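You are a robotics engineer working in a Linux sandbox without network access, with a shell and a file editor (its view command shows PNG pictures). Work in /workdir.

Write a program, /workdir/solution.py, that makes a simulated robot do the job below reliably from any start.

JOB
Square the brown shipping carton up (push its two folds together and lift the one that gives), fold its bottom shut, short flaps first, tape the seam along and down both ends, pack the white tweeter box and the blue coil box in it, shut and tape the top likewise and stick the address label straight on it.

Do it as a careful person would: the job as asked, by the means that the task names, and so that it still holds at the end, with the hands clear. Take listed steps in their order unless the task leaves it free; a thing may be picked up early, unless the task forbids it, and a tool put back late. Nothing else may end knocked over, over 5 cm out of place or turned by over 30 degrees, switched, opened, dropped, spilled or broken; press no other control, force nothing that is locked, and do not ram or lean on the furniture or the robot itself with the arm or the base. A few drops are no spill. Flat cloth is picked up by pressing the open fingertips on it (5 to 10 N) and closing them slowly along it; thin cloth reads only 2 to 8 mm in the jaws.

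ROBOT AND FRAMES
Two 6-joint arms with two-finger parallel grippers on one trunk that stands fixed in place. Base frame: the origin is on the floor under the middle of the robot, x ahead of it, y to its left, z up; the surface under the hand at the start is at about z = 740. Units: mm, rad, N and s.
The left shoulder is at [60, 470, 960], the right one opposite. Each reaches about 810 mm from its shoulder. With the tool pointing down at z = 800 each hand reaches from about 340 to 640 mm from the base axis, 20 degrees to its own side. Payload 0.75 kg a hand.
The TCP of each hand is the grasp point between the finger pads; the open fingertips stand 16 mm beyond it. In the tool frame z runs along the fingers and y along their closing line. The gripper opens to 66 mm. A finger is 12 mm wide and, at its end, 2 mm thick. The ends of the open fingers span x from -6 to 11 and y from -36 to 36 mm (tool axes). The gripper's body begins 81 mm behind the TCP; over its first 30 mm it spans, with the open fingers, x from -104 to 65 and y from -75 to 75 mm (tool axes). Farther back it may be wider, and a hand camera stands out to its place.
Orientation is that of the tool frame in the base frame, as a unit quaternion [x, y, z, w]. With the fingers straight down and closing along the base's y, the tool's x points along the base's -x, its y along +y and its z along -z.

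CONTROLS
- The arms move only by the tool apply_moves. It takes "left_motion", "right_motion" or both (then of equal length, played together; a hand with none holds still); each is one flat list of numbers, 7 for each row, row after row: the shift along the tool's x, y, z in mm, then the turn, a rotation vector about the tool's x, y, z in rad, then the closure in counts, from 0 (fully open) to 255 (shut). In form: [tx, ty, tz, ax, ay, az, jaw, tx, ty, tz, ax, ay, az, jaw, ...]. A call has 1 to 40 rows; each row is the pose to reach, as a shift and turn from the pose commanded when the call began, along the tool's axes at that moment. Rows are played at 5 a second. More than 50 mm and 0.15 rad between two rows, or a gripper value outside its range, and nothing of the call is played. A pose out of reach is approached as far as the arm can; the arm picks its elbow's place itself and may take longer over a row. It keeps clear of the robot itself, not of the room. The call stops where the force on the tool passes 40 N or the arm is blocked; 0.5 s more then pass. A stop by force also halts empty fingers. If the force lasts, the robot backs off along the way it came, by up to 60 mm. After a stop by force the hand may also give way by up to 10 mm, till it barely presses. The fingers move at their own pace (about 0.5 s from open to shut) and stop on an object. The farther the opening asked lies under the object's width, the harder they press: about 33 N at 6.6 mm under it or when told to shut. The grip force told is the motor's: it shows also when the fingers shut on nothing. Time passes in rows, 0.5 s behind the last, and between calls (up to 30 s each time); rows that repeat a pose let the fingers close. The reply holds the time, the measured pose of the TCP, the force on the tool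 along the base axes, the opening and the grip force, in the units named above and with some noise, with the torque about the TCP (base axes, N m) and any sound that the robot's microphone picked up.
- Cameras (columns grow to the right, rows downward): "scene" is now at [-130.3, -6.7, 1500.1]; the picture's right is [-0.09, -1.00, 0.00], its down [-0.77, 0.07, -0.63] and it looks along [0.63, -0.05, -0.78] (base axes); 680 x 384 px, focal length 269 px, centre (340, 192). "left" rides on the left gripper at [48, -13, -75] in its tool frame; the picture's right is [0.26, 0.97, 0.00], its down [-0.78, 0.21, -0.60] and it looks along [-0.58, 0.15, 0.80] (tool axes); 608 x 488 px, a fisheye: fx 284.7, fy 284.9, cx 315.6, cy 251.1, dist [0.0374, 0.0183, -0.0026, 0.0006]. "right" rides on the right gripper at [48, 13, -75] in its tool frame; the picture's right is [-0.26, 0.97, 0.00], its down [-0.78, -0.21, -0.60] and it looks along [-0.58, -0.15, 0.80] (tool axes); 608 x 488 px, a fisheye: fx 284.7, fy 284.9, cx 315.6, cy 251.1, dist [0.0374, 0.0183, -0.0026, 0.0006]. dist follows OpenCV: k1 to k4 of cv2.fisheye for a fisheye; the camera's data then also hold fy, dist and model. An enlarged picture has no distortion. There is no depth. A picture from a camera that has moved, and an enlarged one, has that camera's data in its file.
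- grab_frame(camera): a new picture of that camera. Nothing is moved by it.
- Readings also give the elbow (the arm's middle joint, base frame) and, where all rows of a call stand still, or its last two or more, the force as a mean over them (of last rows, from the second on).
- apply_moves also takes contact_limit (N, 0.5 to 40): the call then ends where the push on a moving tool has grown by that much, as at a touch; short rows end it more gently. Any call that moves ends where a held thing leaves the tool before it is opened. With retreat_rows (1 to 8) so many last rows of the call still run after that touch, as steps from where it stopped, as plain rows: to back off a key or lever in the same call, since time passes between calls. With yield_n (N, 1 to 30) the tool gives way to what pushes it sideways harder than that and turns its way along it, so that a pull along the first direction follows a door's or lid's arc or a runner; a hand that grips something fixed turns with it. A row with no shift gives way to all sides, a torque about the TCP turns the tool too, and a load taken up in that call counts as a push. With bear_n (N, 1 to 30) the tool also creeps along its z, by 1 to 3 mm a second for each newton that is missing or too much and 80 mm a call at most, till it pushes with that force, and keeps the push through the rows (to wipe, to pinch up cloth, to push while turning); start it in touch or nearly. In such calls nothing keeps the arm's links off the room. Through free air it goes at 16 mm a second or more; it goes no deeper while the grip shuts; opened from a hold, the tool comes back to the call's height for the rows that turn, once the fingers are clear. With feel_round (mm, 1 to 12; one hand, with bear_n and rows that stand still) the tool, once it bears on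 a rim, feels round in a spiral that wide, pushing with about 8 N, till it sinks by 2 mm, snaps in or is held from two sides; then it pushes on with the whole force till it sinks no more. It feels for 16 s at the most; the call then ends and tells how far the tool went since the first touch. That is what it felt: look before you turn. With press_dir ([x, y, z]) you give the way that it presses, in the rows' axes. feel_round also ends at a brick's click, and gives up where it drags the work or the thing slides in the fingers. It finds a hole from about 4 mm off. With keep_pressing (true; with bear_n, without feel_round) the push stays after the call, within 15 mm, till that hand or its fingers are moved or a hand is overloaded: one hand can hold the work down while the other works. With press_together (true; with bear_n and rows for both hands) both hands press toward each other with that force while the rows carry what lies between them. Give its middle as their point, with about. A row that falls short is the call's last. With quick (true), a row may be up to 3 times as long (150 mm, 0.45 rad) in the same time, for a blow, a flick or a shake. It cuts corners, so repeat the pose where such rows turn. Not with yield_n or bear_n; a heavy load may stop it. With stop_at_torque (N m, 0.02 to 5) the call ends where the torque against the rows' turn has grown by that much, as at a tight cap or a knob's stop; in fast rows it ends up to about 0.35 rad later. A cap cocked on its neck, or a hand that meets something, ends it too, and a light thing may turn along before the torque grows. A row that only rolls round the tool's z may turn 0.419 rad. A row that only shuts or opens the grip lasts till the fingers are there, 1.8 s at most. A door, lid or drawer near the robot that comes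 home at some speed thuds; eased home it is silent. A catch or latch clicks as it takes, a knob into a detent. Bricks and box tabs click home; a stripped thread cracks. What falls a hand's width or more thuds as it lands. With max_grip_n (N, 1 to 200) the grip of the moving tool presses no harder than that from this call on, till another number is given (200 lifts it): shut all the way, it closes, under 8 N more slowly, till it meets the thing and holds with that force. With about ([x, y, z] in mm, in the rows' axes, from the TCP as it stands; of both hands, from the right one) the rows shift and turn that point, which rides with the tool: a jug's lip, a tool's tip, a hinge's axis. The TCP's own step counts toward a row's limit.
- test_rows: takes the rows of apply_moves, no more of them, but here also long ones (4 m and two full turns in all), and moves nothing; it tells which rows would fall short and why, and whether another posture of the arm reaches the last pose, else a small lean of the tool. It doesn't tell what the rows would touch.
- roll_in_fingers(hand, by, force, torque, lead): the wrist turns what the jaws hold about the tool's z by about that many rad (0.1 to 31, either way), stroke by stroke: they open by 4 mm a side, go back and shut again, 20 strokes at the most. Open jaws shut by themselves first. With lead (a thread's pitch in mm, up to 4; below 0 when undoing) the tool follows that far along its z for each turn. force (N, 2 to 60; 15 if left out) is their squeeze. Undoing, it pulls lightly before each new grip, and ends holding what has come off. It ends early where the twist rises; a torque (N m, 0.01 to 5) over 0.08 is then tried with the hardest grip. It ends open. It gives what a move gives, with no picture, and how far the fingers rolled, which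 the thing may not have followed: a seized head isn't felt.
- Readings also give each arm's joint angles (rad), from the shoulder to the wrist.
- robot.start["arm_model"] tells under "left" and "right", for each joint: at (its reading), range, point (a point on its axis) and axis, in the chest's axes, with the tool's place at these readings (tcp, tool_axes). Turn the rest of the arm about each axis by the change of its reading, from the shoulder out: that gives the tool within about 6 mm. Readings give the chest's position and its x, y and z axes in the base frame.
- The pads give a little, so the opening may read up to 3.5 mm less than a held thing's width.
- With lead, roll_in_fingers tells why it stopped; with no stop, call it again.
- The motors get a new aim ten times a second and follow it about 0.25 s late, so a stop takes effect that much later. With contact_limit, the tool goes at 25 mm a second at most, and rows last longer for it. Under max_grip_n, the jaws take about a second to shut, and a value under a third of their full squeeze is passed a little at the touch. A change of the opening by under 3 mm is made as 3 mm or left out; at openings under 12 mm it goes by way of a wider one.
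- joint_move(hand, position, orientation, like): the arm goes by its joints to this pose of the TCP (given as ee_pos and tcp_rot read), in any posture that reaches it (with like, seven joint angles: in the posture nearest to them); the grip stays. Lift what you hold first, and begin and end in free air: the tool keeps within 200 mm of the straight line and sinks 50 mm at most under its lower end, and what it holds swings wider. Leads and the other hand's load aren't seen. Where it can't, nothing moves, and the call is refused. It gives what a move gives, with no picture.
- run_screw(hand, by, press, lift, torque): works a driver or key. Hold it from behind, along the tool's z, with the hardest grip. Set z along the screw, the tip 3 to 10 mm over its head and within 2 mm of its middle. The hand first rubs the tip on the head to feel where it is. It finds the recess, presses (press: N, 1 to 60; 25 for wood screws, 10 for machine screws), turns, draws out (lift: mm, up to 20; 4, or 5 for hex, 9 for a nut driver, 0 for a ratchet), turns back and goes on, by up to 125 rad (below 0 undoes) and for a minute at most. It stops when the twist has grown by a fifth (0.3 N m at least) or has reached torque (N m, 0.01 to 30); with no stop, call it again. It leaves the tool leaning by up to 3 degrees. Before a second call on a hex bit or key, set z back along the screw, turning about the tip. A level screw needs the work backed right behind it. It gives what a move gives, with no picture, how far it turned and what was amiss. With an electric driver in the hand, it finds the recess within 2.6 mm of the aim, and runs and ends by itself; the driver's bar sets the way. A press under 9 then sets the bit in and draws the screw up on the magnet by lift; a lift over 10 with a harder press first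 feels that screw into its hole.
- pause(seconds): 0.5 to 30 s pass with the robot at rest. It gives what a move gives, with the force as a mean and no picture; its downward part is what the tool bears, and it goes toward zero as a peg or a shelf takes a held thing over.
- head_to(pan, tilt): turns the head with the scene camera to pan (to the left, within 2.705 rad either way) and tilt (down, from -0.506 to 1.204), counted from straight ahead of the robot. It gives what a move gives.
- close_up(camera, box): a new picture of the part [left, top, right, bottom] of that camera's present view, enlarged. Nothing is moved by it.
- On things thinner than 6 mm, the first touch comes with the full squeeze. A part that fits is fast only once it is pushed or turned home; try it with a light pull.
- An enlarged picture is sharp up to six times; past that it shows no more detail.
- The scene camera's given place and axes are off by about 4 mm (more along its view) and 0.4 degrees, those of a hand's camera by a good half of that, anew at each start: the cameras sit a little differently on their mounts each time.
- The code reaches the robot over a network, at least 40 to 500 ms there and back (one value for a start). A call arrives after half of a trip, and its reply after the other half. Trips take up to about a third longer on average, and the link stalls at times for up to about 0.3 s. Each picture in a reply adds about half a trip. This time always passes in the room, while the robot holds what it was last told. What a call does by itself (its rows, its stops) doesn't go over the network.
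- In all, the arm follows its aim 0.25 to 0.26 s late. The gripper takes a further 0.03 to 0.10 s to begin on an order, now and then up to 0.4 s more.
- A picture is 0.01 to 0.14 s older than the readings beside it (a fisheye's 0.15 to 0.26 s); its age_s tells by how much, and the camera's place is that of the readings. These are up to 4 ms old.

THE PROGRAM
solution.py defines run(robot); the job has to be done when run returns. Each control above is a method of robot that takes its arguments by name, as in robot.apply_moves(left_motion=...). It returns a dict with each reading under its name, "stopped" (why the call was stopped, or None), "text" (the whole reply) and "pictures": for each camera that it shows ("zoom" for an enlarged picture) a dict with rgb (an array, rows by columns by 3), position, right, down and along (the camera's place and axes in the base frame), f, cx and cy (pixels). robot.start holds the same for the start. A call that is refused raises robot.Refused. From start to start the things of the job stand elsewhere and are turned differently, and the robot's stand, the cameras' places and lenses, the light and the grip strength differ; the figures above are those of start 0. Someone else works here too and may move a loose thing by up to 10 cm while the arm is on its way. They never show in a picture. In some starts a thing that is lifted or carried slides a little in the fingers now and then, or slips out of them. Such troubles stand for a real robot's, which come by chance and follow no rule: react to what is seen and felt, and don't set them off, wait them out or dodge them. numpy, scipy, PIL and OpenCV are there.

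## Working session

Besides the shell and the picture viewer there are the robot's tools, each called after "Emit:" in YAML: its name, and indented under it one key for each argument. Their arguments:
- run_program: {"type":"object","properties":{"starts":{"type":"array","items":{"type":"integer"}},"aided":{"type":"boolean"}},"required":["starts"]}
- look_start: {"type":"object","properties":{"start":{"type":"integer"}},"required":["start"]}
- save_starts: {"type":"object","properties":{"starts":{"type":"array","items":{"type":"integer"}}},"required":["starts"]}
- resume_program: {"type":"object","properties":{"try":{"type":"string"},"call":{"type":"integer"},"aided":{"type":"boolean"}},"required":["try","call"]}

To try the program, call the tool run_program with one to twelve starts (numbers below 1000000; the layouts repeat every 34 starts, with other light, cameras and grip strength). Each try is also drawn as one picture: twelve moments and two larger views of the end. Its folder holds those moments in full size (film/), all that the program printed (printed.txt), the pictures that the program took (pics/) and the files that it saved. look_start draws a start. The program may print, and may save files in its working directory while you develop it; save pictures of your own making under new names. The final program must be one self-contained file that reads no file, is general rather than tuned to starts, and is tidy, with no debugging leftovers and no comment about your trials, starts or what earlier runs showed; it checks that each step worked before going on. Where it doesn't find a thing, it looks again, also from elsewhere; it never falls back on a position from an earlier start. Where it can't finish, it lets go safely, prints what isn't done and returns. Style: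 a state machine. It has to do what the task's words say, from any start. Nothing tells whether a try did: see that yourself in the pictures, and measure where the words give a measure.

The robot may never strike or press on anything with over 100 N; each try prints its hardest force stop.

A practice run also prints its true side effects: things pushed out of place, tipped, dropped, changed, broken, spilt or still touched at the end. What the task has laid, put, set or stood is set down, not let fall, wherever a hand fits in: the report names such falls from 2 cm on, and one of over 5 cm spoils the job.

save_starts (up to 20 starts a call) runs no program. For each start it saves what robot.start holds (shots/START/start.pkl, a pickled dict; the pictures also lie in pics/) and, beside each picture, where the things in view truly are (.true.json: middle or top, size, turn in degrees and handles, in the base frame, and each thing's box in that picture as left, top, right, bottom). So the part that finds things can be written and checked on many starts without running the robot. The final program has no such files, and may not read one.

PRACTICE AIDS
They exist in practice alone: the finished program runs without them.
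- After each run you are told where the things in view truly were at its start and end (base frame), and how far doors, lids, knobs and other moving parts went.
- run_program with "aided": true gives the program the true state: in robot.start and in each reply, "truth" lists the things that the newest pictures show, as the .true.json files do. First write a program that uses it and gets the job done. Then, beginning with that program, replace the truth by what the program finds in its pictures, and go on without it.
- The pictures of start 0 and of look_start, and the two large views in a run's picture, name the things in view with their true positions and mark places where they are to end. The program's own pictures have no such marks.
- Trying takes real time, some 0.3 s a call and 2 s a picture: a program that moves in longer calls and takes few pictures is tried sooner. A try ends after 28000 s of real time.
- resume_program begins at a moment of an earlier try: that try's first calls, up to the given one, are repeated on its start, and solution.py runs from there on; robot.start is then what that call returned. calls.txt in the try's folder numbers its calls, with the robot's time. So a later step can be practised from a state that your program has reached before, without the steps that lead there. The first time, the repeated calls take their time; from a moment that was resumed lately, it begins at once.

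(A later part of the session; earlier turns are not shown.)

Emit:
resume_program:
  try: "102_start1"
  call: 92
  aided: true

```text
start 1: the program ran to its end; ended at 457 s after 155 calls; force stops 0; side effects: ship tray was pushed out of place; picture: runs/103_start1/film.png
truly, at the start (base frame, mm): brown shipping carton middle [382.0, -320.0, 742.0], turned 16.0 degrees; white tweeter box middle [317.0, 2.0, 769.0], turned -77.0 degrees; brown shipping carton inside top [394.0, -363.0, 818.0], turned 16.0 degrees; blue coil box middle [341.0, -84.0, 765.0], turned -73.0 degrees; address label middle [487.0, 66.0, 815.0], turned -92.0 degrees; orange parts tray middle [329.0, -41.0, 746.0], turned -75.0 degrees; brown shipping carton left top flap middle [325.0, -248.0, 748.0], turned to 0.0 degrees (shut 90.0, open 0.0); brown shipping carton front top flap middle [357.0, -234.0, 742.0], turned to 0.0 degrees (shut 90.0, open 0.0); label feeder middle [513.0, 65.0, 777.0], turned -92.0 degrees; brown shipping carton back top flap middle [502.0, -193.0, 751.0], turned to 0.0 degrees (shut 90.0, open 0.0); brown shipping carton left bottom flap middle [371.0, -411.0, 748.0], turned to 0.0 degrees (shut 90.0, open 0.0); brown shipping carton front bottom flap middle [406.0, -405.0, 742.0], turned to 0.0 degrees (shut 90.0, open 0.0); brown shipping carton left wall middle [348.0, -329.0, 748.0], turned to 2.0 degrees (shut 90.0, open 0.0); brown shipping carton back bottom flap middle [550.0, -364.0, 751.0], turned to 0.0 degrees (shut 90.0, open 0.0); brown shipping carton back wall middle [526.0, -279.0, 751.0], turned to 178.0 degrees (shut 90.0, open 0.0); red tape gun middle [479.0, -657.0, 769.0], turned 0.0 degrees
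truly, at the end (base frame, mm): brown shipping carton middle [356.0, -303.0, 742.0], turned 9.0 degrees; white tweeter box middle [313.0, 152.0, 769.0], turned -78.0 degrees; brown shipping carton inside top [363.0, -347.0, 818.0], turned 9.0 degrees; blue coil box middle [335.0, 62.0, 765.0], turned -74.0 degrees; address label middle [487.0, 66.0, 815.0], turned -92.0 degrees; orange parts tray middle [324.0, 106.0, 746.0], turned -76.0 degrees; red tape gun middle [479.0, -657.0, 769.0], turned 0.0 degrees; label feeder middle [513.0, 65.0, 777.0], turned -92.0 degrees; lid middle [-130.0, -730.0, 973.0], turned 90.0 degrees
truly, parts that move: brown shipping carton left top flap turns from 90 (shut) to 0 (open) degrees: 0 at the start, 0 to 0 on the way, 0 at the end; brown shipping carton front top flap turns from 90 (shut) to 0 (open) degrees: 0 at the start, 0 to 0 on the way, 0 at the end; brown shipping carton back top flap turns from 90 (shut) to 0 (open) degrees: 0 at the start, 0 to 0 on the way, 0 at the end; brown shipping carton left bottom flap turns from 90 (shut) to 0 (open) degrees: 0 at the start, 0 to 0.5 on the way, 0.3 at the end; brown shipping carton front bottom flap turns from 90 (shut) to 0 (open) degrees: 0 at the start, 0 to 0 on the way, 0 at the end; brown shipping carton left wall turns from 90 (shut) to 0 (open) degrees: 2 at the start, 2 to 2 on the way, 2 at the end; brown shipping carton back bottom flap turns from 90 (shut) to 0 (open) degrees: 0 at the start, -1.4 to 0 on the way, -1.1 at the end; brown shipping carton back wall turns from 90 (shut) to 0 (open) degrees: 178 at the start, 178 to 178 on the way, 178 at the end
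Not done: square the carton, shut the bottom, pack the boxes, shut the top, stick the label on straight, put the tray back.
calls 247
```

```bash
cd /workdir; d=$(ls -d runs/* | tail -1); echo $d; grep -E "CONF|   R |!" $d/log.txt; sed -n 135,245p src/a_geometry.py
```

```text
runs/103_start1
CONF 0 90 0 3 8
   R hand -43,1,1 carton -32,2,0 lag 8,-3,1
   R hand -5,-43,-0 carton -3,-35,0 lag 4,4,1
   R hand 50,41,-0 carton 45,39,-1 lag 4,-5,0
CONF 0 90 66 3 8
   R hand -44,-2,0 carton -35,-2,1 lag 7,-3,1
   R hand -6,-43,-1 carton -4,-35,0 lag 1,4,-0
   R hand 53,42,0 carton 38,37,-2 lag 4,-4,0
CONF 12 90 0 3 10
   R hand -43,-3,1 carton -38,-3,0 lag 9,-5,3
   R hand -5,-42,-1 carton -3,-35,-1 lag 4,3,2
   R hand 50,41,-1 carton 44,38,0 lag 4,-6,2
CONF 25 90 0 3 10
   R hand -44,-3,0 carton -36,-1,0 lag 7,-4,3
   R hand -2,-45,0 carton -3,-41,-1 lag 5,2,3
   R hand 51,43,-0 carton 44,41,-1 lag 6,-6,3
CONF 25 90 0 0.5 6
   R hand -46,-1,1 carton -16,0,0 lag 4,-4,-1
   R hand -1,-49,-1 carton 0,-6,0 lag 3,-3,-1
   R hand 52,48,0 carton 1,2,0 lag 4,-5,-1
CONF 40 90 0 3 12
   R hand -44,-4,1 carton -41,-3,0 lag 11,-5,5
   R hand -7,-43,-0 carton -6,-40,-1 lag 4,1,5
   R hand 53,43,-0 carton 52,43,0 lag 7,-6,5
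CONF 52 90 0 3 8
   R hand -46,-1,1 carton -42,0,-2 lag 9,-4,3
   R hand -4,-49,-2 carton -22,-41,10 lag 5,-3,2
   R hand 51,47,1 carton 45,46,2 lag 6,-6,2
CONF 25 90 12 3 6
   R hand -47,-1,0 carton -45,9,-9 lag 5,-4,2
   R hand -3,-47,-0 carton -4,-45,1 lag 2,-1,2
   R hand 51,48,-0 carton 44,45,-2 lag 3,-3,2
CONF 12 0 66 3 8
   R hand -46,1,1 carton -42,4,-3 lag 3,-3,3
   R hand -2,-45,-0 carton -1,-45,7 lag 2,2,2
   R hand 51,45,-0 carton 44,45,-5 lag 2,-3,2
CONF 0 90 20 0.5 10
   R hand -44,0,0 carton -41,6,-3 lag 5,-3,3
   R hand -5,-47,0 carton -3,-47,5 lag -0,1,3
   R hand 49,46,-0 carton 35,36,-1 lag -1,-3,3
    return int(np.ceil(max(norm(b.place - a.place) / length, norm(rotvec(a.axes.T @ b.axes)) / angle, 1e-6)))


# ---------------------------------------------------------------- arm kinematics

SHOULDER = {LEFT: vec(60, 470, 960), RIGHT: vec(60, -470, 960)}
MIRROR = {LEFT: -1, RIGHT: 1}
UPPER_ARM, FOREARM, HAND = vec(59.55, 0, 300), 300.0, 199.7
# The joint ranges, narrowed to keep off the stretched elbow and the straight wrist.
LOWEST = np.radians([-170, -100, 35, -173, 9, -173])
HIGHEST = np.radians([170, 69, 172, 173, 124, 173])
PLATFORM = vec(180, 0, 833)
# Points on the gripper, in tool axes: a finger from its pad outward, the rail, the cameras and the wrist.
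FINGER = vec((2, 2, 16), (-14, 13, -10), (11, 13, -10), (-29, 23, -40), (24, 23, -40))
BODY = vec(*itertools.product((-40, 27), (-76, -38, 0, 38, 76), (-72, -102)),
           *itertools.product((-115, -78), (-22, 22), (-90, -135)), (62, -15, -70), (62, 15, -70),
           *itertools.product((-30, 30), (-30, 30), (-150, -200)))


def about_z(a):
    c, s = np.cos(a), np.sin(a)
    return np.array([[c, -s, 0], [s, c, 0], [0, 0, 1]])


def about_y(a):
    c, s = np.cos(a), np.sin(a)
    return np.array([[c, 0, s], [0, 1, 0], [-s, 0, c]])


def forward(hand, q):
    s = MIRROR[hand]
    upper = about_z(s * q[0]) @ about_y(q[1])
    fore = upper @ about_y(q[2])
    axes = fore @ about_z(s * q[3]) @ about_y(q[4]) @ about_z(s * q[5])
    return Pose(SHOULDER[hand] + upper @ UPPER_ARM + fore[:, 2] * FOREARM + axes[:, 2] * HAND, axes)


def wrist(hand, pose):
    return pose.place - pose.axes[:, 2] * HAND - SHOULDER[hand]


def inverse(hand, pose):
    """Joint angles for the pose; out of reach, the elbow's angle comes out beyond its range."""
    s, w = MIRROR[hand], wrist(hand, pose)
    upper, bend = norm(UPPER_ARM), np.arctan2(UPPER_ARM[0], UPPER_ARM[2])
    c = (w @ w - upper ** 2 - FOREARM ** 2) / (2 * upper * FOREARM)
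    elbow = np.arccos(np.clip(c, -1, 1)) - max(c - 1, 0) * 5
    swing = np.arctan2(w[1], w[0])
    lift = np.arctan2(np.hypot(w[0], w[1]), w[2]) - np.arctan2(FOREARM * np.sin(elbow), upper + FOREARM * np.cos(elbow))
    m = (about_z(swing) @ about_y(lift + elbow)).T @ pose.axes
    return vec(s * swing, lift - bend, elbow + bend, s * np.arctan2(m[1, 2], m[0, 2]),
               np.arccos(np.clip(m[2, 2], -1, 1)), s * np.arctan2(m[2, 1], -m[2, 0]))


def hull(pose):
    """The gripper's outermost points."""
    finger = FINGER + Y * (OPEN if pose.gap is None else pose.gap) / 2
    return pose.place + np.vstack([finger, finger * vec(1, -1, 1), BODY]) @ pose.axes.T


def room(hand, pose):
    """The room, in degrees or steps of 3 mm, that is left to the joints' ends and to the robot's own body."""
    q, w, points = inverse(hand, pose), wrist(hand, pose), hull(pose)
    joints = np.degrees(min((q - LOWEST).min(), (HIGHEST - q).min()))
    platform = np.maximum(points[:, 0] - PLATFORM[0], points[:, 2] - PLATFORM[2]).min() - 5
    return min(joints, (np.hypot(w[0], w[1]) - 175) / 3, platform / 3)


def filled(poses):
    """The poses, with more of them between."""
    path = poses[:1]
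    for a, b in zip(poses, poses[1:]):
        n = steps(a, b, 40, 0.2)
        path += [between(a, b, k / n) for k in range(1, n + 1)]
    return path


def ease(plan):
    """The least room along a plan, which gives each hand a list of poses; below 0 it can't be played."""
    least = np.inf
    for hand, poses in plan.items():
        path = filled(poses)
        jump = np.abs(np.diff([inverse(hand, p) for p in path + path[-1:]], axis=0)).max()
        least = min(least, min(room(hand, p) for p in path), 100 * (1.2 - jump))
    return least


def best(options, rating, enough=8.0):
    """The first option that is rated well enough, else the best one; with its rating."""
    found = (-np.inf, None)
    for option in options:
        found = max(found, (rating(option), option), key=lambda rated: rated[0])
        if found[0] >= enough:
            break
    return found


def choose(options, rating, what, enough=8.0):
    rated, option = best(options, rating, enough)
    check(rated > 0, f'there is no room to {what}')
    return option


def least(ratings):
    """The lowest of the ratings; those after a bad one are not worked out."""
    lowest = np.inf
    for rating in ratings:
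        lowest = min(lowest, rating)
        if lowest < 0:
            break
    return lowest
```

```bash
cd /workdir; for s in 12 25 19; do echo "== $s"; sed -n '/STATE lay_out/,/STATE push_open/p' runs/102_start$s/log.txt | grep -E "STATE|!|^  m .* l .* r .*|see" | awk '/see/{ if (p) next; p=1; print; next } {p=0; print}' | grep -v ",7[56][0-9] lag .* r .*,76[0-9] lag" | head -30 | cut -c1-150 | sed 's/bw=178 lw=2//'; cat runs/102_start$s/printed.txt | cut -c1-400; done
```

```text
== 12
STATE lay_out 78 t=0
  see 79 carton 389,-294,86 0.75/135  C 379,-369,742 y85 t0 I 424,-372,818
  m 100 l 310,-130,749 lag 1,-6,10 g0 F-7,19,8 r 340,-303,754 lag 10,0,7 g0 F15,3,-4
  m 101 l 309,-125,819 lag 0,-1,2 g0 F-1,3,-9 r 332,-303,829 lag 3,0,4 g0 F-1,0,-11
  see 102 carton 362,-309,75 0.91/60  C 338,-381,742 y75 t0 I 381,-393,819
  m 122 l 422,-117,748 lag -5,-6,10 g0 F-15,20,8 r 359,-276,754 lag 6,-2,4 g0 F-8,-7,12
  m 123 l 423,-112,817 lag -4,-2,1 g0 F3,-6,-7 r 355,-275,833 lag 2,-1,5 g0 F-1,0,-11
  see 124 carton 355,-292,49 0.92/145  C 301,-350,742 y48 t0 I 334,-379,819
  m 146 l 392,-151,754 lag -1,-8,15 g0 F-14,22,10 r 314,-300,753 lag 12,-2,9 g0 F13,-3,3
  m 147 l 393,-145,824 lag -0,-3,8 g0 F8,-16,-6 r 304,-298,823 lag 2,-1,1 g0 F-2,1,-11
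  see 148 carton 328,-258,14 1.00/68  I 264,-319,818
  m 170 l 371,-170,753 lag -4,-7,12 g0 F-12,22,10 r 311,-326,752 lag 14,-2,8 g0 F15,-1,2
  m 171 l 372,-165,823 lag -2,-3,4 g0 F10,-23,-7 r 299,-326,822 lag 3,-2,0 g0 F-1,0,-11
  see 172 carton 335,-246,-13 0.99/67  C 258,-230,742 y-14 t0 I 247,-273,818
  m 205 l 311,-163,752 lag -1,-5,11 g0 F-6,17,2 r 350,-334,753 lag 5,2,6 g0 F14,2,-4
  m 206 l 311,-158,819 lag -1,1,0 g0 F-1,0,-7 r 346,-336,827 lag 2,0,2 g0 F-1,1,-11
STATE lay_out 206 t=406
  see 207 carton 337,-282,-25 0.98/65  C 265,-250,742 y-26 t0 I 245,-290,818
  m 228 l 307,-136,751 lag -1,-9,16 g0 F6,-21,-2 r 344,-306,753 lag 4,-2,3 g0 F13,0,-6
  m 229 l 307,-127,815 lag -1,0,2 g0 F4,-12,-7 r 340,-305,829 lag -1,-1,1 g0 F-2,2,-11
  see 230 carton 332,-254,-29 0.99/76  C 262,-217,742 y-30 t0 I 240,-256,818
STATE lay_out 255 t=0
  see 256 carton 338,-255,-34 0.92/68  C 270,-211,742 y-35 t0 I 245,-248,818
survey 0 | make_room 60 | lay_out 78 | lay_out: the flat carton does not come to its spot
lay_out 206 | lay_out: there is no room to move the carton
lay_out 255 | lay_out: there is no room to move the carton
Not done: square the carton, shut the bottom, pack the boxes, shut the top, stick the label on straight, put the tray back.
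calls 258
== 25
STATE lay_out 105 t=0
  see 106 carton 416,-428,-90 0.81/152 bw=178 C 420,-355,742 y-90 t0 I 376,-355,818
STATE lay_out 106 t=0
  see 107 carton 416,-427,-90 0.81/152 bw=178 C 420,-355,742 y-90 t0 I 376,-355,818
STATE lay_out 107 t=0
  see 108 carton 416,-427,-90 0.81/152 bw=178 C 420,-355,742 y-90 t0 I 376,-355,818
survey 0 | make_room 60 | make_room: stopped in row 8 (left hand): the held thing left the tool; the commanded pose is now the measured one
make_room 73 | make_room: stopped in row 10 (left hand): the held thing left the tool; the commanded pose is now the measured one
make_room 87 | lay_out 105 | lay_out: there is no room to move the carton
lay_out 106 | lay_out: there is no room to move the carton
lay_out 107 | lay_out: there is no room to move the carton
Not done: square the carton, shut the bottom, pack the boxes, shut the top, stick the label on straight, put the tray back.
calls 109
== 19
STATE lay_out 78 t=0
  see 79 carton 509,-417,-102 0.71/140  C 523,-340,742 y-102 t0 I 479,-331,818
  m 112 l 306,-143,742 lag 10,5,-5 g0 F-7,20,7 r 391,-304,751 lag 3,-1,7 g0 F-16,-7,17
  m 113 l 301,-144,818 lag 5,4,-7 g0 F1,-1,-8 r 390,-304,825 lag 2,-1,3 g0 F0,0,-10
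  see 114 carton 390,-311,-110 0.93/153  C 412,-239,742 y-110 t0 I 370,-224,818
  m 135 l 312,-142,741 lag 17,7,0 g0 F-5,25,9 r 392,-304,752 lag 5,1,8 g0 F2,-2,11
  m 136 l 301,-147,811 lag 6,3,-7 g0 F0,0,-9 r 388,-307,823 lag 1,-2,1 g0 F-2,0,-10
  see 137 carton 393,-315,-108 0.90/152  C 414,-241,742 y-108 t0 I 372,-227,818
  m 157 l 308,-148,750 lag 13,2,9 g0 F-3,12,6 r 392,-306,752 lag 5,-2,5 g0 F10,0,-3
  m 158 l 299,-146,814 lag 4,4,-5 g0 F0,-1,-9 r 386,-306,825 lag -1,-1,0 g0 F-2,-1,-10
  see 159 carton 395,-310,-95 0.68/95  C 398,-232,742 y-95 t0 I 354,-228,819
  m 180 l 348,-146,749 lag 17,4,8 g0 F9,-19,0 r 343,-331,753 lag 12,-1,8 g0 F14,0,2
  m 181 l 337,-146,813 lag 6,4,-6 g0 F6,-14,-8 r 333,-331,823 lag 2,-0,1 g0 F-1,-0,-10
  see 182 carton 339,-312,-90 0.76/61  C 334,-234,742 y-90 t0 I 290,-234,818
STATE push_open 182 t=0
survey 0 | make_room 60 | lay_out 78 | push_open 182 | overbend 213 | stand_up 224 | fold_short 248 | fold_long 264 | take_gun 293 | tape 302 | tape: the right hand cannot follow its path
hold_flaps 318 | take_gun 361 | tape 370 | check_tape 391 | hold_flaps 395 | take_gun 466 | tape 475 | check_tape 496 | lay_over 500 | stand_up2 520 | pack2 544 | pack: the white box was missed
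pack2 574 | pack2 590 | fold_short2 604 | fold_short: stopped in row 2 (left hand): the force on the tool passed its limit at 40 N (the readings are from after the stop); the commanded pose is now the measured one
fold_short2 640 | fold_long2 676 | take_gun2 706 | tape2 715 | check_tape2 736 | hold_flaps2 740 | take_gun2 815 | tape2 824 | check_tape2 845 | take_label2 849 | lay_label2 864 | press_label2 891 | tidy_up2 920 | The job is done.
calls 935
```

```bash
cd /workdir; for s in 6 11 15; do echo "== $s"; sed -n '/STATE push_open/,$p' runs/102_start$s/log.txt | head -26 | cut -c1-170 | sed 's/bw=178 lw=2//'; done
```

```text
== 6
STATE push_open 92 t=0
  see 93 carton 402,-332,-95 0.78/127  C 412,-251,742 y-94 t0 I 368,-248,818
  m 94 l 420,-124,831 lag 0,-1,1 g0 F-12,18,3
  m 95 r 391,-491,845 lag 3,3,7 g66 F-5,3,2
  see 98 carton 402,-327,-95 0.79/261  C 412,-251,742 y-94 t0 I 368,-248,818
  m 99 l 419,-133,749 lag 0,1,-0 g0 F-14,21,7 r 389,-490,758 lag 1,-1,1 g66 F4,-2,7
  m 100 r 388,-488,756 lag 0,2,-1 g66 F-13,1,3
  m 101 r 390,-488,757 lag 1,1,0 g66 F-13,2,3
  m 102 r 390,-488,757 lag 1,1,0 g66 F-2,0,4
  adv 105 9.0 l 421,-135,746 lag 2,-2,6
  adv 110 15.0 r 389,-488,748 lag 0,1,6
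  m 111 r 389,-489,756 lag 1,1,2 g66 F6,-1,-10
  m 112 r 388,-488,755 lag -0,1,0 g66 F-1,1,6
  m 113 r 390,-479,755 lag 1,-1,1 g66 F9,-3,-2
  adv 122 27.0 r 393,-467,755 lag 1,-17,1
  m 123 r 396,-459,783 lag 3,-16,2 g66 F6,-17,-8
  ! 124 stopped in row 19 (right hand): the force on the tool passed its limit at 40 N (the readings are from after th
  m 124 r 407,-425,897 lag 0,0,0 g66 F6,1,4
  m 125 l 449,-123,749 lag -2,-3,3 g12 F9,-11,2 r 408,-425,897 lag 2,-0,0 g66 F1,-1,2
  m 126 l 431,-98,785 lag -5,-1,-11 g12 F16,-22,-9 r 405,-429,955 lag 1,2,-1 g66 F-1,1,-9
STATE push_open 126 t=257
  see 127 carton 424,-251,-96,87 0.28/47  C 429,-241,742 y-96 t0 I 385,-236,818
  m 128 l 239,228,1020 lag -1,-2,-4 g12 F8,-12,3
  m 129 r 302,-742,1039 lag 2,-2,-5 g66 F-6,9,-6
  see 131 carton 338,-272,-168,88 0.24/40  C 429,-241,742 y-96 t0 I 385,-236,818
  see 132 carton 335,-272,-167,87 0.25/40  C 429,-241,742 y-96 t0 I 385,-236,818
== 11
STATE push_open 92 t=0
  see 93 carton 345,-345,-104 0.76/110  C 361,-271,742 y-104 t0 I 317,-260,818
  m 94 l 403,-136,826 lag 8,6,-4 g0 F-11,19,3
  m 95 r 307,-503,841 lag 2,0,3 g66 F3,-0,-7
  see 98 carton 345,-345,-104 0.77/243  C 361,-271,742 y-104 t0 I 317,-260,818
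  m 99 l 400,-151,746 lag 8,6,-3 g0 F-13,22,8 r 306,-502,757 lag 0,1,0 g66 F4,-1,6
  m 100 l 394,-156,748 lag 2,1,-1 g0 F4,-4,-7
  m 101 l 392,-158,750 lag -0,-1,1 g0 F1,1,-8
  adv 105 12.0 l 391,-160,746 lag -1,-3,9
  adv 109 12.0 r 305,-503,748 lag -1,0,3
  m 110 r 302,-501,751 lag -3,2,-3 g66 F5,-2,-11
  m 111 r 305,-503,754 lag -0,1,-0 g66 F-3,1,-10
  m 112 r 311,-494,756 lag 3,-2,1 g66 F11,-6,-8
  adv 128 None r 322,-464,755 lag 2,-18,1
  m 129 l 433,-138,750 lag 9,5,3 g12 F-5,7,-4 r 324,-464,756 lag 2,0,1 g66 F11,-4,-8
  m 130 l 418,-114,793 lag 4,5,-3 g12 F13,-23,-8 r 319,-471,814 lag 0,1,-0 g66 F-1,2,-12
STATE push_open 130 t=276
  see 131 carton 372,-297,-118 0.44/84  C 375,-222,775 y-110 t9 I 330,-218,852
  m 132 l 236,227,1027 lag -4,-3,3 g12 F7,-12,4
  m 133 r 301,-741,1042 lag 1,-2,-2 g66 F-8,12,-8
  see 135 carton 328,-204,-104 0.72/133  C 344,-129,742 y-104 t0 I 301,-119,819
STATE push_open 135 t=0
  see 136 carton 328,-204,-104 0.72/133  C 344,-129,742 y-104 t0 I 301,-119,819
== 15
STATE push_open 114 t=0
  see 115 carton 356,-313,-102 0.90/91  C 370,-241,742 y-103 t0 I 326,-231,819
  m 116 l 400,-109,830 lag -0,-1,0 g0 F5,-11,-6
  m 117 r 322,-470,841 lag -0,2,3 g66 F10,0,-7
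  see 120 carton 357,-313,-102 0.77/268  C 370,-241,742 y-103 t0 I 326,-231,819
  m 121 l 400,-123,749 lag 2,1,0 g0 F-9,14,7 r 324,-472,757 lag 1,1,0 g66 F1,-1,6
  m 122 l 399,-125,750 lag 1,-1,1 g0 F10,-14,-8 r 323,-473,757 lag 1,-1,-0 g66 F6,0,-10
  m 123 l 398,-124,748 lag -1,-0,-1 g0 F11,-18,-10
  adv 126 9.0 l 398,-126,746 lag 0,-2,6
  adv 130 12.0 r 321,-473,748 lag -1,-1,3
  m 131 r 320,-473,752 lag -3,-1,-4 g66 F5,-2,-11
  m 132 r 324,-471,757 lag 2,1,1 g66 F-2,-0,-11
  m 133 r 325,-472,757 lag 2,0,1 g66 F8,-3,-5
  m 134 r 322,-472,756 lag -0,0,1 g66 F2,1,2
  m 135 r 323,-461,756 lag -2,-1,0 g66 F-2,-2,6
  ! 151 stopped in row 2 (right hand): the force on the tool passed its limit at 40 N (the readings are from after the
  m 152 l 431,-109,749 lag 1,-1,4 g8 F-8,12,9 r 336,-438,755 lag 2,-5,0 g66 F-11,-9,5
  m 153 l 415,-84,782 lag -3,0,-13 g12 F10,-17,-11 r 334,-440,812 lag 2,2,-2 g66 F1,2,-12
STATE push_open 153 t=336
  see 154 carton 372,-267,-112 0.41/79  C 374,-196,769 y-106 t7 I 329,-193,845
  m 155 l 240,228,1018 lag -0,-2,-6 g12 F7,-9,2
  m 156 r 302,-742,1042 lag 2,-2,-2 g66 F1,-0,-7
  see 158 carton 326,-204,-105 0.78/143  C 343,-132,742 y-105 t0 I 300,-121,818
  m 159 l 376,-4,824 lag -3,-2,-6 g0 F-5,5,4
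  m 160 r 288,-364,838 lag 3,-2,-0 g66 F11,0,-3
  see 163 carton 326,-204,-105 0.77/250  C 343,-132,742 y-105 t0 I 300,-121,818
```

```bash
cd /workdir; for d in runs/101_* runs/102_start{1,2,5,8,13,19,28}; do echo "== $d"; sed -n '/STATE push_open/,/STATE stand_up/p' $d/log.txt | grep -E "STATE|!|adv|see|^  m .*r .*,7[78][0-9] lag" | head -9 | grep -v "adv.* r .*,74[0-9] lag" | cut -c1-150 | sed 's/ C .*//'; done 2>&1 | grep -v STATE | head -90
```

```text
== runs/101_start0
  see 164 carton 339,-344,-88 0.74/56 bw=178 lw=2
  see 169 carton 339,-342,-87 0.73/205 bw=178 lw=2
  adv 177 12.0 l 335,-149,742 lag 3,-1,5
  adv 192 24.0 r 351,-485,758 lag 7,-16,3
  m 193 r 351,-480,786 lag 7,-17,4 g66 F11,-26,-3
  see 195 carton 340,-260,-89,86 1.00/96 bw=94 lw=86 rw=86
== runs/101_start13
== runs/101_start22
  see 100 carton 399,-324,-86 0.82/86 bw=178 lw=2 I 348,-252,818
  see 105 carton 399,-320,-86 0.72/234 bw=178 lw=2
  adv 112 9.0 l 385,-126,743 lag -0,-0,3
  adv 128 24.0 r 412,-462,755 lag 4,-16,1
  m 129 r 412,-458,783 lag 5,-18,3 g66 F9,-17,-8
  see 131 carton 396,-237,-87,84 0.82/106 bw=96 lw=84 rw=84
== runs/101_start28
== runs/101_start3
  see 118 carton 413,-287,-76 0.67/87 bw=178 lw=2
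  see 123 carton 413,-286,-76 0.81/263 bw=178 lw=2
  adv 131 15.0 l 364,-101,741 lag -1,-3,7
  adv 148 24.0 r 453,-429,759 lag 8,-19,3
  m 149 r 451,-427,786 lag 7,-24,3 g66 F10,-20,-7
  see 151 carton 393,-212,-75,85 0.81/86 bw=94 lw=86
== runs/101_start9
  see 92 carton 382,-300,-92 0.70/125 bw=178 lw=2
  see 97 carton 382,-300,-92 0.67/240 bw=178 lw=2
  adv 102 9.0 l 389,-109,744 lag 0,-2,4
  adv 119 24.0 r 383,-446,754 lag 5,-18,1
  m 120 r 382,-438,781 lag 4,-17,1 g66 F-3,-24,-6
  see 122 carton 395,-219,-92,78 0.86/105 bw=103 lb=4 lw=77 rw=77
== runs/102_start1
  see 212 carton 359,-316,-82 0.87/108 bw=178 lw=2
  see 217 carton 358,-315,-82 0.84/257 bw=178 lw=2
  adv 225 12.0 l 335,-124,741 lag 3,-1,4
  adv 241 24.0 r 382,-458,756 lag 7,-17,3
  m 242 r 381,-453,786 lag 7,-19,5 g66 F14,-24,-2
  see 244 carton 352,-235,-83,85 0.89/97 bw=94 lw=86
== runs/102_start2
== runs/102_start5
  see 200 carton 475,-283,-69 0.84/101 bw=178 lw=2 I 405,-222,819
  see 205 carton 474,-279,-69 0.83/267 bw=178 lw=2
  adv 209 9.0 l 406,-99,743 lag 1,-2,3
  adv 212 9.0 r 531,-432,751 lag -1,-1,3
  adv 222 18.0 r 525,-417,759 lag 3,-13,1
  m 223 r 522,-414,787 lag 4,-17,3 g66 F22,-10,-5
  see 225 carton 448,-208,-69,84 0.93/113 bw=96 lw=84
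== runs/102_start8
  see 121 carton 400,-326,-82 0.90/108 bw=178 lw=2 I 344,-257,818
  see 126 carton 400,-321,-83 0.86/284 bw=178 lw=2
  adv 133 9.0 l 373,-130,745 lag -1,-1,5
  adv 136 9.0 r 420,-483,750 lag -1,-0,2
  adv 150 27.0 r 422,-464,759 lag 6,-19,2
  m 151 r 421,-459,787 lag 6,-21,3 g66 F16,-18,-5
  see 153 carton 395,-247,-83,85 1.00/131 bw=95 lw=85 rw=85
== runs/102_start13
  see 107 carton 339,-338,-97 0.76/101 bw=178 lw=2
  see 112 carton 339,-333,-96 0.76/227 bw=178 lw=2
  adv 119 9.0 l 360,-143,744 lag -2,-3,4
  adv 137 30.0 r 328,-472,755 lag 3,-18,1
  m 138 r 332,-467,782 lag 6,-20,1 g66 F-5,-27,-7
  see 140 carton 357,-248,-99,85 1.00/109 bw=95 lw=85 rw=85
== runs/102_start19
  see 183 carton 339,-312,-90 0.76/61 bw=178 lw=2
  see 188 carton 339,-309,-90 0.82/230 bw=178 lw=2
  adv 195 12.0 l 342,-119,745 lag 1,-3,8
  adv 210 24.0 r 342,-453,754 lag 4,-16,0
  m 211 r 343,-446,783 lag 5,-17,2 g66 F-3,-26,-8
  see 213 carton 349,-228,-89,78 0.83/85 bw=102 lb=3 lw=78
== runs/102_start28
  see 104 carton 358,-342,-95 0.76/118 bw=178 lw=2
  see 111 carton 359,-337,-95 0.76/243 bw=178 lw=2
  adv 118 12.0 l 376,-147,744 lag 0,-3,7
  adv 136 27.0 r 349,-478,754 lag 0,-17,-1
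  m 137 r 352,-469,783 lag 3,-15,1 g66 F-4,-20,-8
  see 139 carton 377,-257,-97,83 0.90/85 bw=97 lb=5 lw=83 rw=83
```

```bash
cd /workdir; ls runs/102_start6/film runs/102_start6/pics | head -30; sed -n '/STATE overbend/,$p' runs/102_start1/log.txt | head -12 | cut -c1-190
```

```text
runs/102_start6/film:
00_0s.png
01_17s.png
02_19s.png
03_39s.png
04_71s.png
05_100s.png
06_126s.png
07_162s.png
08_205s.png
09_257s.png
10_306s.png
11_343s.png

runs/102_start6/pics:
000_left.json
000_left.png
000_right.json
000_right.png
000_scene.json
000_scene.png
008_scene.json
008_scene.png
009_scene.json
009_scene.png
010_zoom.json
010_zoom.png
011_scene.json
011_scene.png
012_zoom.json
STATE overbend 244 t=0
  adv 247 9.0 r 364,-324,900 lag 4,-4,9
  ! 248 stopped in row 2 (right hand): the force on the tool passed its limit at 43 N (the readings are from after the
  m 248 l 339,-121,743 lag 0,0,0 g0 F-12,19,7
  m 249 l 340,-123,745 lag 1,-2,2 g12 F-5,9,4 r 363,-322,901 lag -0,1,0 g66 F2,-1,-2
  m 250 l 334,-101,791 lag -2,-3,-4 g12 F9,-18,-8 r 360,-328,959 lag -4,5,-1 g66 F2,1,-9
STATE push_open 250 t=510
  see 251 carton 344,-219,-81,85 0.24/31 bw=143 lw=37 C 346,-218,742 y-83 t0 I 302,-224,819
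  m 252 l 242,229,1022 lag 2,-1,-2 g12 F8,-12,2
  m 253 r 300,-733,1042 lag 0,6,-2 g66 F-7,10,-7
  see 255 carton 340,-282,-171,82 0.52/90 bw=143 lw=37 C 346,-218,742 y-83 t0 I 302,-224,819
  see 256 carton 340,-282,-171,82 0.51/88  C 346,-218,742 y-83 t0 I 302,-224,819
```

```bash
cd /workdir; for d in runs/101_start{0,3,9,22} runs/102_start{1,5,8,13,19,28}; do echo "== $d"; grep -B2 -A7 -m1 'STATE overbend' $d/log.txt | grep -E "adv|m [0-9]+ r|see" | cut -c1-110 | sed 's/ C .*//' | tr '\n' ';' | sed 's/  */ /g'; echo; done
```

```text
== runs/101_start0
 m 194 r 341,-350,901 lag 2,-2,0 g66 F-10,-5,7; see 195 carton 340,-260,-89,86 1.00/96 bw=94 lw=86 rw=86; adv 198 9.0 r 343,-347,901 lag 3,1,9; m 201 r 342,-241,858 lag 4,-5,5 g66 F-12,-14,19; m 205 r 342,-347,969 lag 1,-2,-2 g66 F-0,2,-10; see 206 carton 342,-264,-89,93 0.99/128 bw=87 lw=93 rw=93;
== runs/101_start3
 m 150 r 418,-302,902 lag 3,-10,1 g66 F2,-6,-6; see 151 carton 393,-212,-75,85 0.81/86 bw=94 lw=86; adv 154 9.0 r 421,-301,901 lag 6,-9,10; m 157 r 388,-187,860 lag 3,-6,6 g66 F-12,-13,14; m 161 r 416,-295,970 lag 1,-1,-1 g66 F3,3,-7; see 162 carton 398,-214,-74,93 0.98/141 bw=87 lw=93 rw=93;
== runs/101_start9
 m 121 r 389,-330,897 lag 7,-24,-4 g66 F-10,-25,-1; see 122 carton 395,-219,-92,78 0.86/105 bw=103 lb=4 lw=77 rw=77; adv 125 9.0 r 394,-328,896 lag 11,-22,4; m 128 r 390,-175,859 lag 3,-1,2 g66 F-10,-10,5; m 132 r 394,-304,971 lag 1,-1,0 g66 F-1,1,-8; see 133 carton 390,-212,-91,93 0.92/135 bw=87 lw=93 rw=93;
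== runs/101_start22
 m 130 r 400,-330,901 lag 1,-4,0 g66 F-10,-6,0; see 131 carton 396,-237,-87,84 0.82/106 bw=96 lw=84 rw=84; adv 134 9.0 r 404,-327,900 lag 4,-2,8; m 137 r 395,-209,857 lag 3,-0,3 g66 F-8,-4,8; m 141 r 402,-322,971 lag 1,-0,-0 g66 F1,1,-9; see 142 carton 399,-235,-86,93 1.00/158 bw=87 lw=93 rw=93;
== runs/102_start1
 m 243 r 360,-324,901 lag 1,-4,1 g66 F-10,-10,0; see 244 carton 352,-235,-83,85 0.89/97 bw=94 lw=86; adv 247 9.0 r 364,-324,900 lag 4,-4,9; see 251 carton 344,-219,-81,85 0.24/31 bw=143 lw=37;
== runs/102_start5
 m 224 r 481,-295,903 lag 4,-11,2 g66 F19,-2,-2; see 225 carton 448,-208,-69,84 0.93/113 bw=96 lw=84; adv 228 9.0 r 481,-294,901 lag 5,-10,10; m 231 r 437,-178,859 lag 2,-2,5 g66 F2,-2,17; m 235 r 478,-288,974 lag -1,-1,3 g66 F1,1,-8; see 236 carton 448,-208,-68,93 0.96/186 bw=87 lw=93;
== runs/102_start8
 m 152 r 405,-336,901 lag 4,-9,0 g66 F-2,-8,-4; see 153 carton 395,-247,-83,85 1.00/131 bw=95 lw=85 rw=85; adv 156 9.0 r 407,-335,901 lag 6,-8,9; m 159 r 392,-219,859 lag 5,-4,6 g66 F-10,-13,17; m 163 r 405,-328,970 lag 0,3,-1 g66 F-0,1,-9; see 164 carton 397,-247,-83,93 1.00/168 bw=87 lw=93 rw=93;
== runs/102_start13
 m 139 r 340,-340,900 lag 1,-1,-0 g66 F-10,-6,-1; see 140 carton 357,-248,-99,85 1.00/109 bw=95 lw=85 rw=85; adv 143 9.0 r 342,-338,900 lag 3,1,9; m 146 r 361,-229,858 lag 3,-3,4 g66 F-12,-13,18; m 150 r 343,-330,969 lag -1,3,-2 g66 F2,1,-9; see 151 carton 357,-252,-99,93 0.94/142 bw=87 lw=93 rw=93;
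== runs/102_start19
 m 212 r 345,-334,897 lag 6,-19,-3 g66 F-7,-26,-1; see 213 carton 349,-228,-89,78 0.83/85 bw=102 lb=3 lw=78; adv 216 9.0 r 350,-333,896 lag 11,-18,5; m 219 r 337,-183,858 lag 1,1,2 g66 F-7,-7,7; m 223 r 349,-312,972 lag -1,1,1 g66 F-0,0,-9; see 224 carton 348,-225,-88,93 0.94/100 bw=87 lw=93 rw=93;
== runs/102_start28
 m 138 r 360,-351,899 lag 2,-9,-2 g66 F-8,-14,2; see 139 carton 377,-257,-97,83 0.90/85 bw=97 lb=5 lw=83 rw=83; adv 142 9.0 r 361,-351,898 lag 2,-9,7; m 145 r 375,-228,857 lag 1,-4,3 g66 F-10,-12,17; m 149 r 364,-339,970 lag -2,2,-1 g66 F-2,0,-8; see 150 carton 378,-257,-97,93 0.89/125 bw=87 lw=93 rw=93;
```

```bash
cd /workdir; echo "== 5"; sed -n '/STATE take_gun/,$p' runs/102_start5/log.txt | head -14 | cut -c1-190; for s in 13 19 28; do echo "== $s"; sed -n '/STATE fold_short2/,$p' runs/102_start$s/log.txt | grep -B6 -A3 -m2 '!' | cut -c1-170 | sed 's/ C .*//' | head -12; done
```

```text
== 5
STATE take_gun 302 t=658
  see 303 tape g 483,-670,-3 0.83/49 
  m 304 r 486,-663,829 lag 3,6,-11 g66 F-12,6,2
  see 306 tape g 484,-671,-3 0.62/68 
  see 307 carton 371,-176,-103,88,90,90,90,97 0.71/106 bb=90 bt=2 bw=93 fb=89 ft=-3 lb=90 lt=2 lw=87 rb=90 rw=87 C 296,-153,862 y-102 t88 I 370,-170,909
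  m 308 r 485,-666,741 lag 1,4,-9 g66 F4,-2,6
  m 309 r 484,-667,741 lag 0,3,-9 g20 F5,-2,7
  ! 310 stopped in row 32 (right hand): the force on the tool passed its limit at 40 N (the readings are from after th
  m 310 r 621,-671,963 lag 0,0,0 g18 F-22,9,-9
  m 311 r 626,-713,994 lag 4,-2,-9 g18 F-31,17,-14
  ! 312 stopped in row 3 (right hand): the force on the tool passed its limit at 40 N (the readings are from after the
  m 312 r 615,-710,966 lag 0,0,0 g15 F-19,10,-8
  m 313 l 386,-98,924 lag 0,-1,2 g60 F-12,13,2
  m 314 l 390,-73,961 lag -1,-2,-9 g60 F14,-15,-3
== 13
  m 476 l 332,-150,938 lag 2,1,3 g0 F-10,20,-2
  m 477 r 339,-427,936 lag 2,0,1 g0 F2,-1,5
  see 480 carton 335,-290,-89,91,-1,-1,0,-16 0.96/356 bb=90 bt=-14 bw=92 fb=90 lb=90 lw=88 rb=90 rw=88
  m 481 l 334,-162,826 lag 2,1,1 g0 F-5,12,3 r 338,-416,826 lag 0,2,1 g0 F1,-2,6
  m 482 l 332,-164,826 lag 1,-2,1 g0 F1,-3,3 r 338,-415,825 lag 0,2,0 g0 F-9,1,3
  m 483 l 333,-163,825 lag 1,-1,0 g0 F10,-24,-5 r 339,-417,826 lag 1,0,0 g0 F-10,4,2
  ! 490 stopped in row 2 (left hand): the force on the tool passed its limit at 40 N (the readings are from after the 
  m 491 l 345,-172,826 lag 7,6,-3 g11 F7,-6,1 r 341,-413,824 lag 1,-5,-0 g11 F-3,-6,-6
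  m 492 l 332,-156,880 lag -0,0,-2 g12 F11,-25,-2 r 340,-430,878 lag 1,-0,-1 g12 F-1,0,-11
STATE fold_short2 492 t=1223
--
  m 514 l 378,-29,945 lag -0,0,0 g66 F2,-3,-7
== 19
  m 623 r 334,-419,937 lag 1,3,2 g0 F2,-0,7
  see 626 carton 327,-285,-87,89,-6,-2,-2,-15 0.94/299 bb=90 bt=-12 bw=90 fb=90 lb=90 lw=90 rb=90 rw=90
  m 627 l 323,-157,826 lag 2,0,1 g0 F-1,3,5 r 335,-410,827 lag 2,2,2 g0 F2,-2,7
  m 628 l 319,-156,820 lag -2,1,-5 g0 F-11,24,1 r 333,-409,825 lag 0,3,-0 g0 F-1,2,3
  m 629 l 322,-157,821 lag 0,0,-4 g0 F10,-23,-5 r 332,-411,824 lag -1,2,-1 g0 F8,0,-9
  m 630 l 322,-158,826 lag 0,-1,1 g0 F8,-19,-7 r 331,-412,824 lag -1,-0,-1 g0 F-1,1,-10
  ! 638 stopped in row 2 (left hand): the force on the tool passed its limit at 40 N (the readings are from after the 
  m 639 l 333,-169,824 lag 6,5,-4 g11 F-7,19,-4 r 336,-406,825 lag 0,-5,-1 g11 F3,-9,-3
  m 640 l 322,-151,885 lag 1,2,4 g12 F12,-26,-4 r 332,-421,877 lag -4,1,-3 g12 F1,2,-10
STATE fold_short2 640 t=1372
--
  see 668 carton 338,-191,-89,86,0,-2,-2,-27 0.70/233 bb=90 bt=-12 bw=90 fb=90 lb=90 lw=90 rb=90 rw=90
== 28
  m 574 r 339,-425,937 lag 1,2,2 g0 F1,-1,5
  see 577 carton 337,-291,-89,92,-2,0,-1,-13 0.98/297 bb=90 bt=-12 bw=92 fb=90 lb=90 lw=88 rb=90 rw=88
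  m 578 l 334,-164,823 lag 1,-1,-2 g0 F-11,20,5 r 342,-417,827 lag 2,1,2 g0 F2,-2,6
  m 579 l 334,-165,823 lag 1,-2,-2 g0 F13,-20,-6 r 339,-416,825 lag -0,2,0 g0 F1,0,2
  m 580 l 333,-164,825 lag -0,-1,-1 g0 F14,-23,-6 r 339,-417,824 lag -0,1,-1 g0 F2,-1,3
  m 581 r 338,-417,824 lag -1,1,-1 g0 F-5,2,1
  ! 589 stopped in row 2 (left hand): the force on the tool passed its limit at 40 N (the readings are from after the 
  m 590 l 345,-171,818 lag 6,5,-3 g11 F-2,7,-3 r 342,-411,824 lag 0,-5,-1 g11 F-4,-4,-2
  m 591 l 334,-151,871 lag -4,-2,-0 g12 F9,-16,-7 r 342,-426,879 lag -0,2,-1 g12 F0,3,-10
STATE fold_short2 591 t=1359
--
  m 595 r 338,-426,936 lag 0,1,1 g0 F0,0,5
```

```bash
cd /workdir; for s in 8 13 28; do tr '|' '\n' < runs/102_start$s/printed.txt | grep -A1 "check_tape" | tr '\n' ' ' | cut -c1-700; echo; done; ls runs/102_start28/pics | grep right.png | tr '\n' ' '
```

```text
 check_tape 263   hold_flaps 267  --  check_tape 370   lay_over 374  --  check_tape2 547   check_tape: the tape does not run down the end hold_flaps2 551  --  check_tape2 597   hold_flaps2 601  --  check_tape2 706   take_label2 710  

 check_tape 251   hold_flaps 255  --  check_tape 359   lay_over 363  --  check_tape2 581   check_tape: the tape does not run down the end hold_flaps2 585  --  check_tape2 630   check_tape: the tape does not run down the end hold_flaps2 634  --  check_tape2 679   hold_flaps2 683  --  check_tape2 788   take_label2 792  

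 check_tape 249   check_tape: the tape does not run down the end hold_flaps 253  --  check_tape 295   hold_flaps 299  --  check_tape 405   check_tape: the tape does not run down the end hold_flaps 409  --  check_tape 454   lay_over 458  --  check_tape2 705   check_tape: the tape does not run down the end hold_flaps2 709  --  check_tape2 754   hold_flaps2 758  --  check_tape2 883   take_label2 887  

000_right.png 050_right.png 053_right.png 057_right.png 060_right.png 063_right.png 067_right.png 070_right.png 119_right.png 137_right.png 187_right.png 219_right.png 235_right.png 262_right.png 269_right.png 273_right.png 277_right.png 281_right.png 284_right.png 294_right.png 311_right.png 318_right.png 323_right.png 326_right.png 330_right.png 333_right.png 343_right.png 350_right.png 372_right.png 394_right.png 427_right.png 434_right.png 438_right.png 441_right.png 445_right.png 449_right.png 458_right.png 478_right.png 485_right.png 489_right.png 492_right.png 497_right.png 500_right.png 509_right.png 517_right.png 537_right.png 584_right.png 600_right.png 633_right.png 654_right.png 675_right.png 694_right.png 709_right.png 737_right.png 744_right.png 748_right.png 751_right.png 755_right.png 758_right.png 768_right.png 787_right.png 794_right.png 798_right.png 801_right.png 806_right.png 809_right.png 818_right.png 825_right.png 844_right.png 866_right.png 887_right.png 919_right.png 926_right.png 930_right.png 933_right.png 937_right.png 941_right.png 950_right.png 969_right.png 972_right.png 976_right.png 
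```

```bash
cd /workdir; P=runs/102_start28/pics; python3 - <<'E'
import cv2,numpy as np
P='/workdir/runs/102_start28/pics/'
ims=[cv2.imread(P+'%d_right.png'%n)[60:400,130:500] for n in (294,343,458,509,768,818)]
cv2.imwrite('/workdir/scratch/m.png',np.vstack([np.hstack(ims[0::2]),np.hstack(ims[1::2])]))
E
sed -n '/STATE tape 228/,/STATE hold_flaps 299/p' runs/102_start28/log.txt | grep -E "STATE|gun|^  m [0-9]+ r|!" | cut -c1-130
```

```text
STATE tape 228 t=558
  gun 230 0.60/52 in 30,-37,245 at 436,-598,883 lean 4 side 4 err -4,7,2
  m 232 r 347,-219,1185 lag 1,-1,-3 g22 F-8,-7,-14
  gun 234 0.74/62 in 30,-33,244 at 354,-145,967 lean 26 side -1 err -4,6,3
  m 235 r 341,-204,1173 lag 1,-1,-2 g22 F-0,-2,0
  gun 237 0.71/57 in 18,-37,245 at 366,-153,949 lean 21 side 4 err -2,6,2
  m 239 r 304,-530,988 lag 2,1,-4 g22 F-6,9,-4
  gun 241 0.63/56 in 20,-36,248 at 334,-308,919 lean 81 side -1 err -0,5,2
  m 242 r 302,-524,979 lag 2,1,-3 g22 F3,-3,-1
  gun 244 0.63/56 in 21,-34,249 at 336,-304,909 lean 80 side 0 err -1,4,2
  m 245 r 302,-509,1119 lag -1,-3,-1 g23 F2,-0,-11
  m 247 r 330,-604,751 lag 6,4,1 g22 F4,-1,4
  m 248 r 327,-603,750 lag 3,5,0 g65 F2,-0,6
  m 249 r 327,-605,839 lag 3,3,-1 g65 F0,1,-10
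STATE check_tape 249 t=615
  m 252 r 322,-380,996 lag 1,-0,3 g65 F4,-0,-7
STATE hold_flaps 253 t=0
  m 255 r 303,-738,1042 lag 2,1,-2 g65 F-7,9,-6
STATE take_gun 265 t=643
  m 267 r 332,-603,840 lag 2,1,-0 g65 F-1,-1,6
  m 271 r 331,-601,751 lag 2,2,1 g65 F2,-2,6
  m 272 r 332,-602,751 lag 3,2,1 g22 F2,-1,9
  m 274 r 432,-563,1111 lag -0,-3,-3 g22 F-12,2,-14
STATE tape 274 t=665
  gun 276 0.49/47 in 6,-38,247 at 459,-604,886 lean 8 side 8 err -2,7,2
  m 278 r 344,-220,1185 lag 1,-3,-3 g22 F-9,-7,-16
  gun 280 0.72/58 in 12,-36,247 at 347,-147,965 lean 26 side -4 err -4,6,2
  m 281 r 339,-203,1172 lag 2,-1,-4 g22 F3,1,3
  gun 283 0.71/55 in 4,-39,249 at 361,-151,947 lean 21 side 2 err -2,6,2
  m 285 r 291,-531,989 lag -1,2,-3 g22 F-5,9,-2
  gun 287 0.62/55 in 7,-36,251 at 329,-310,921 lean 81 side 2 err -0,4,2
  m 288 r 294,-528,978 lag -1,0,-4 g22 F0,-3,0
  gun 290 0.62/52 in 6,-37,249 at 333,-308,906 lean 80 side 0 err 0,4,2
  m 291 r 298,-511,1117 lag -1,-6,-4 g23 F1,-1,-11
  m 293 r 328,-605,752 lag 4,4,2 g22 F4,-1,7
  m 294 r 325,-603,751 lag 1,5,1 g66 F2,-1,5
  m 295 r 326,-605,840 lag 2,3,-0 g66 F-1,-1,-9
STATE check_tape 295 t=722
  m 298 r 322,-381,996 lag 0,0,3 g66 F2,-1,-6
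STATE hold_flaps 299 t=0
```

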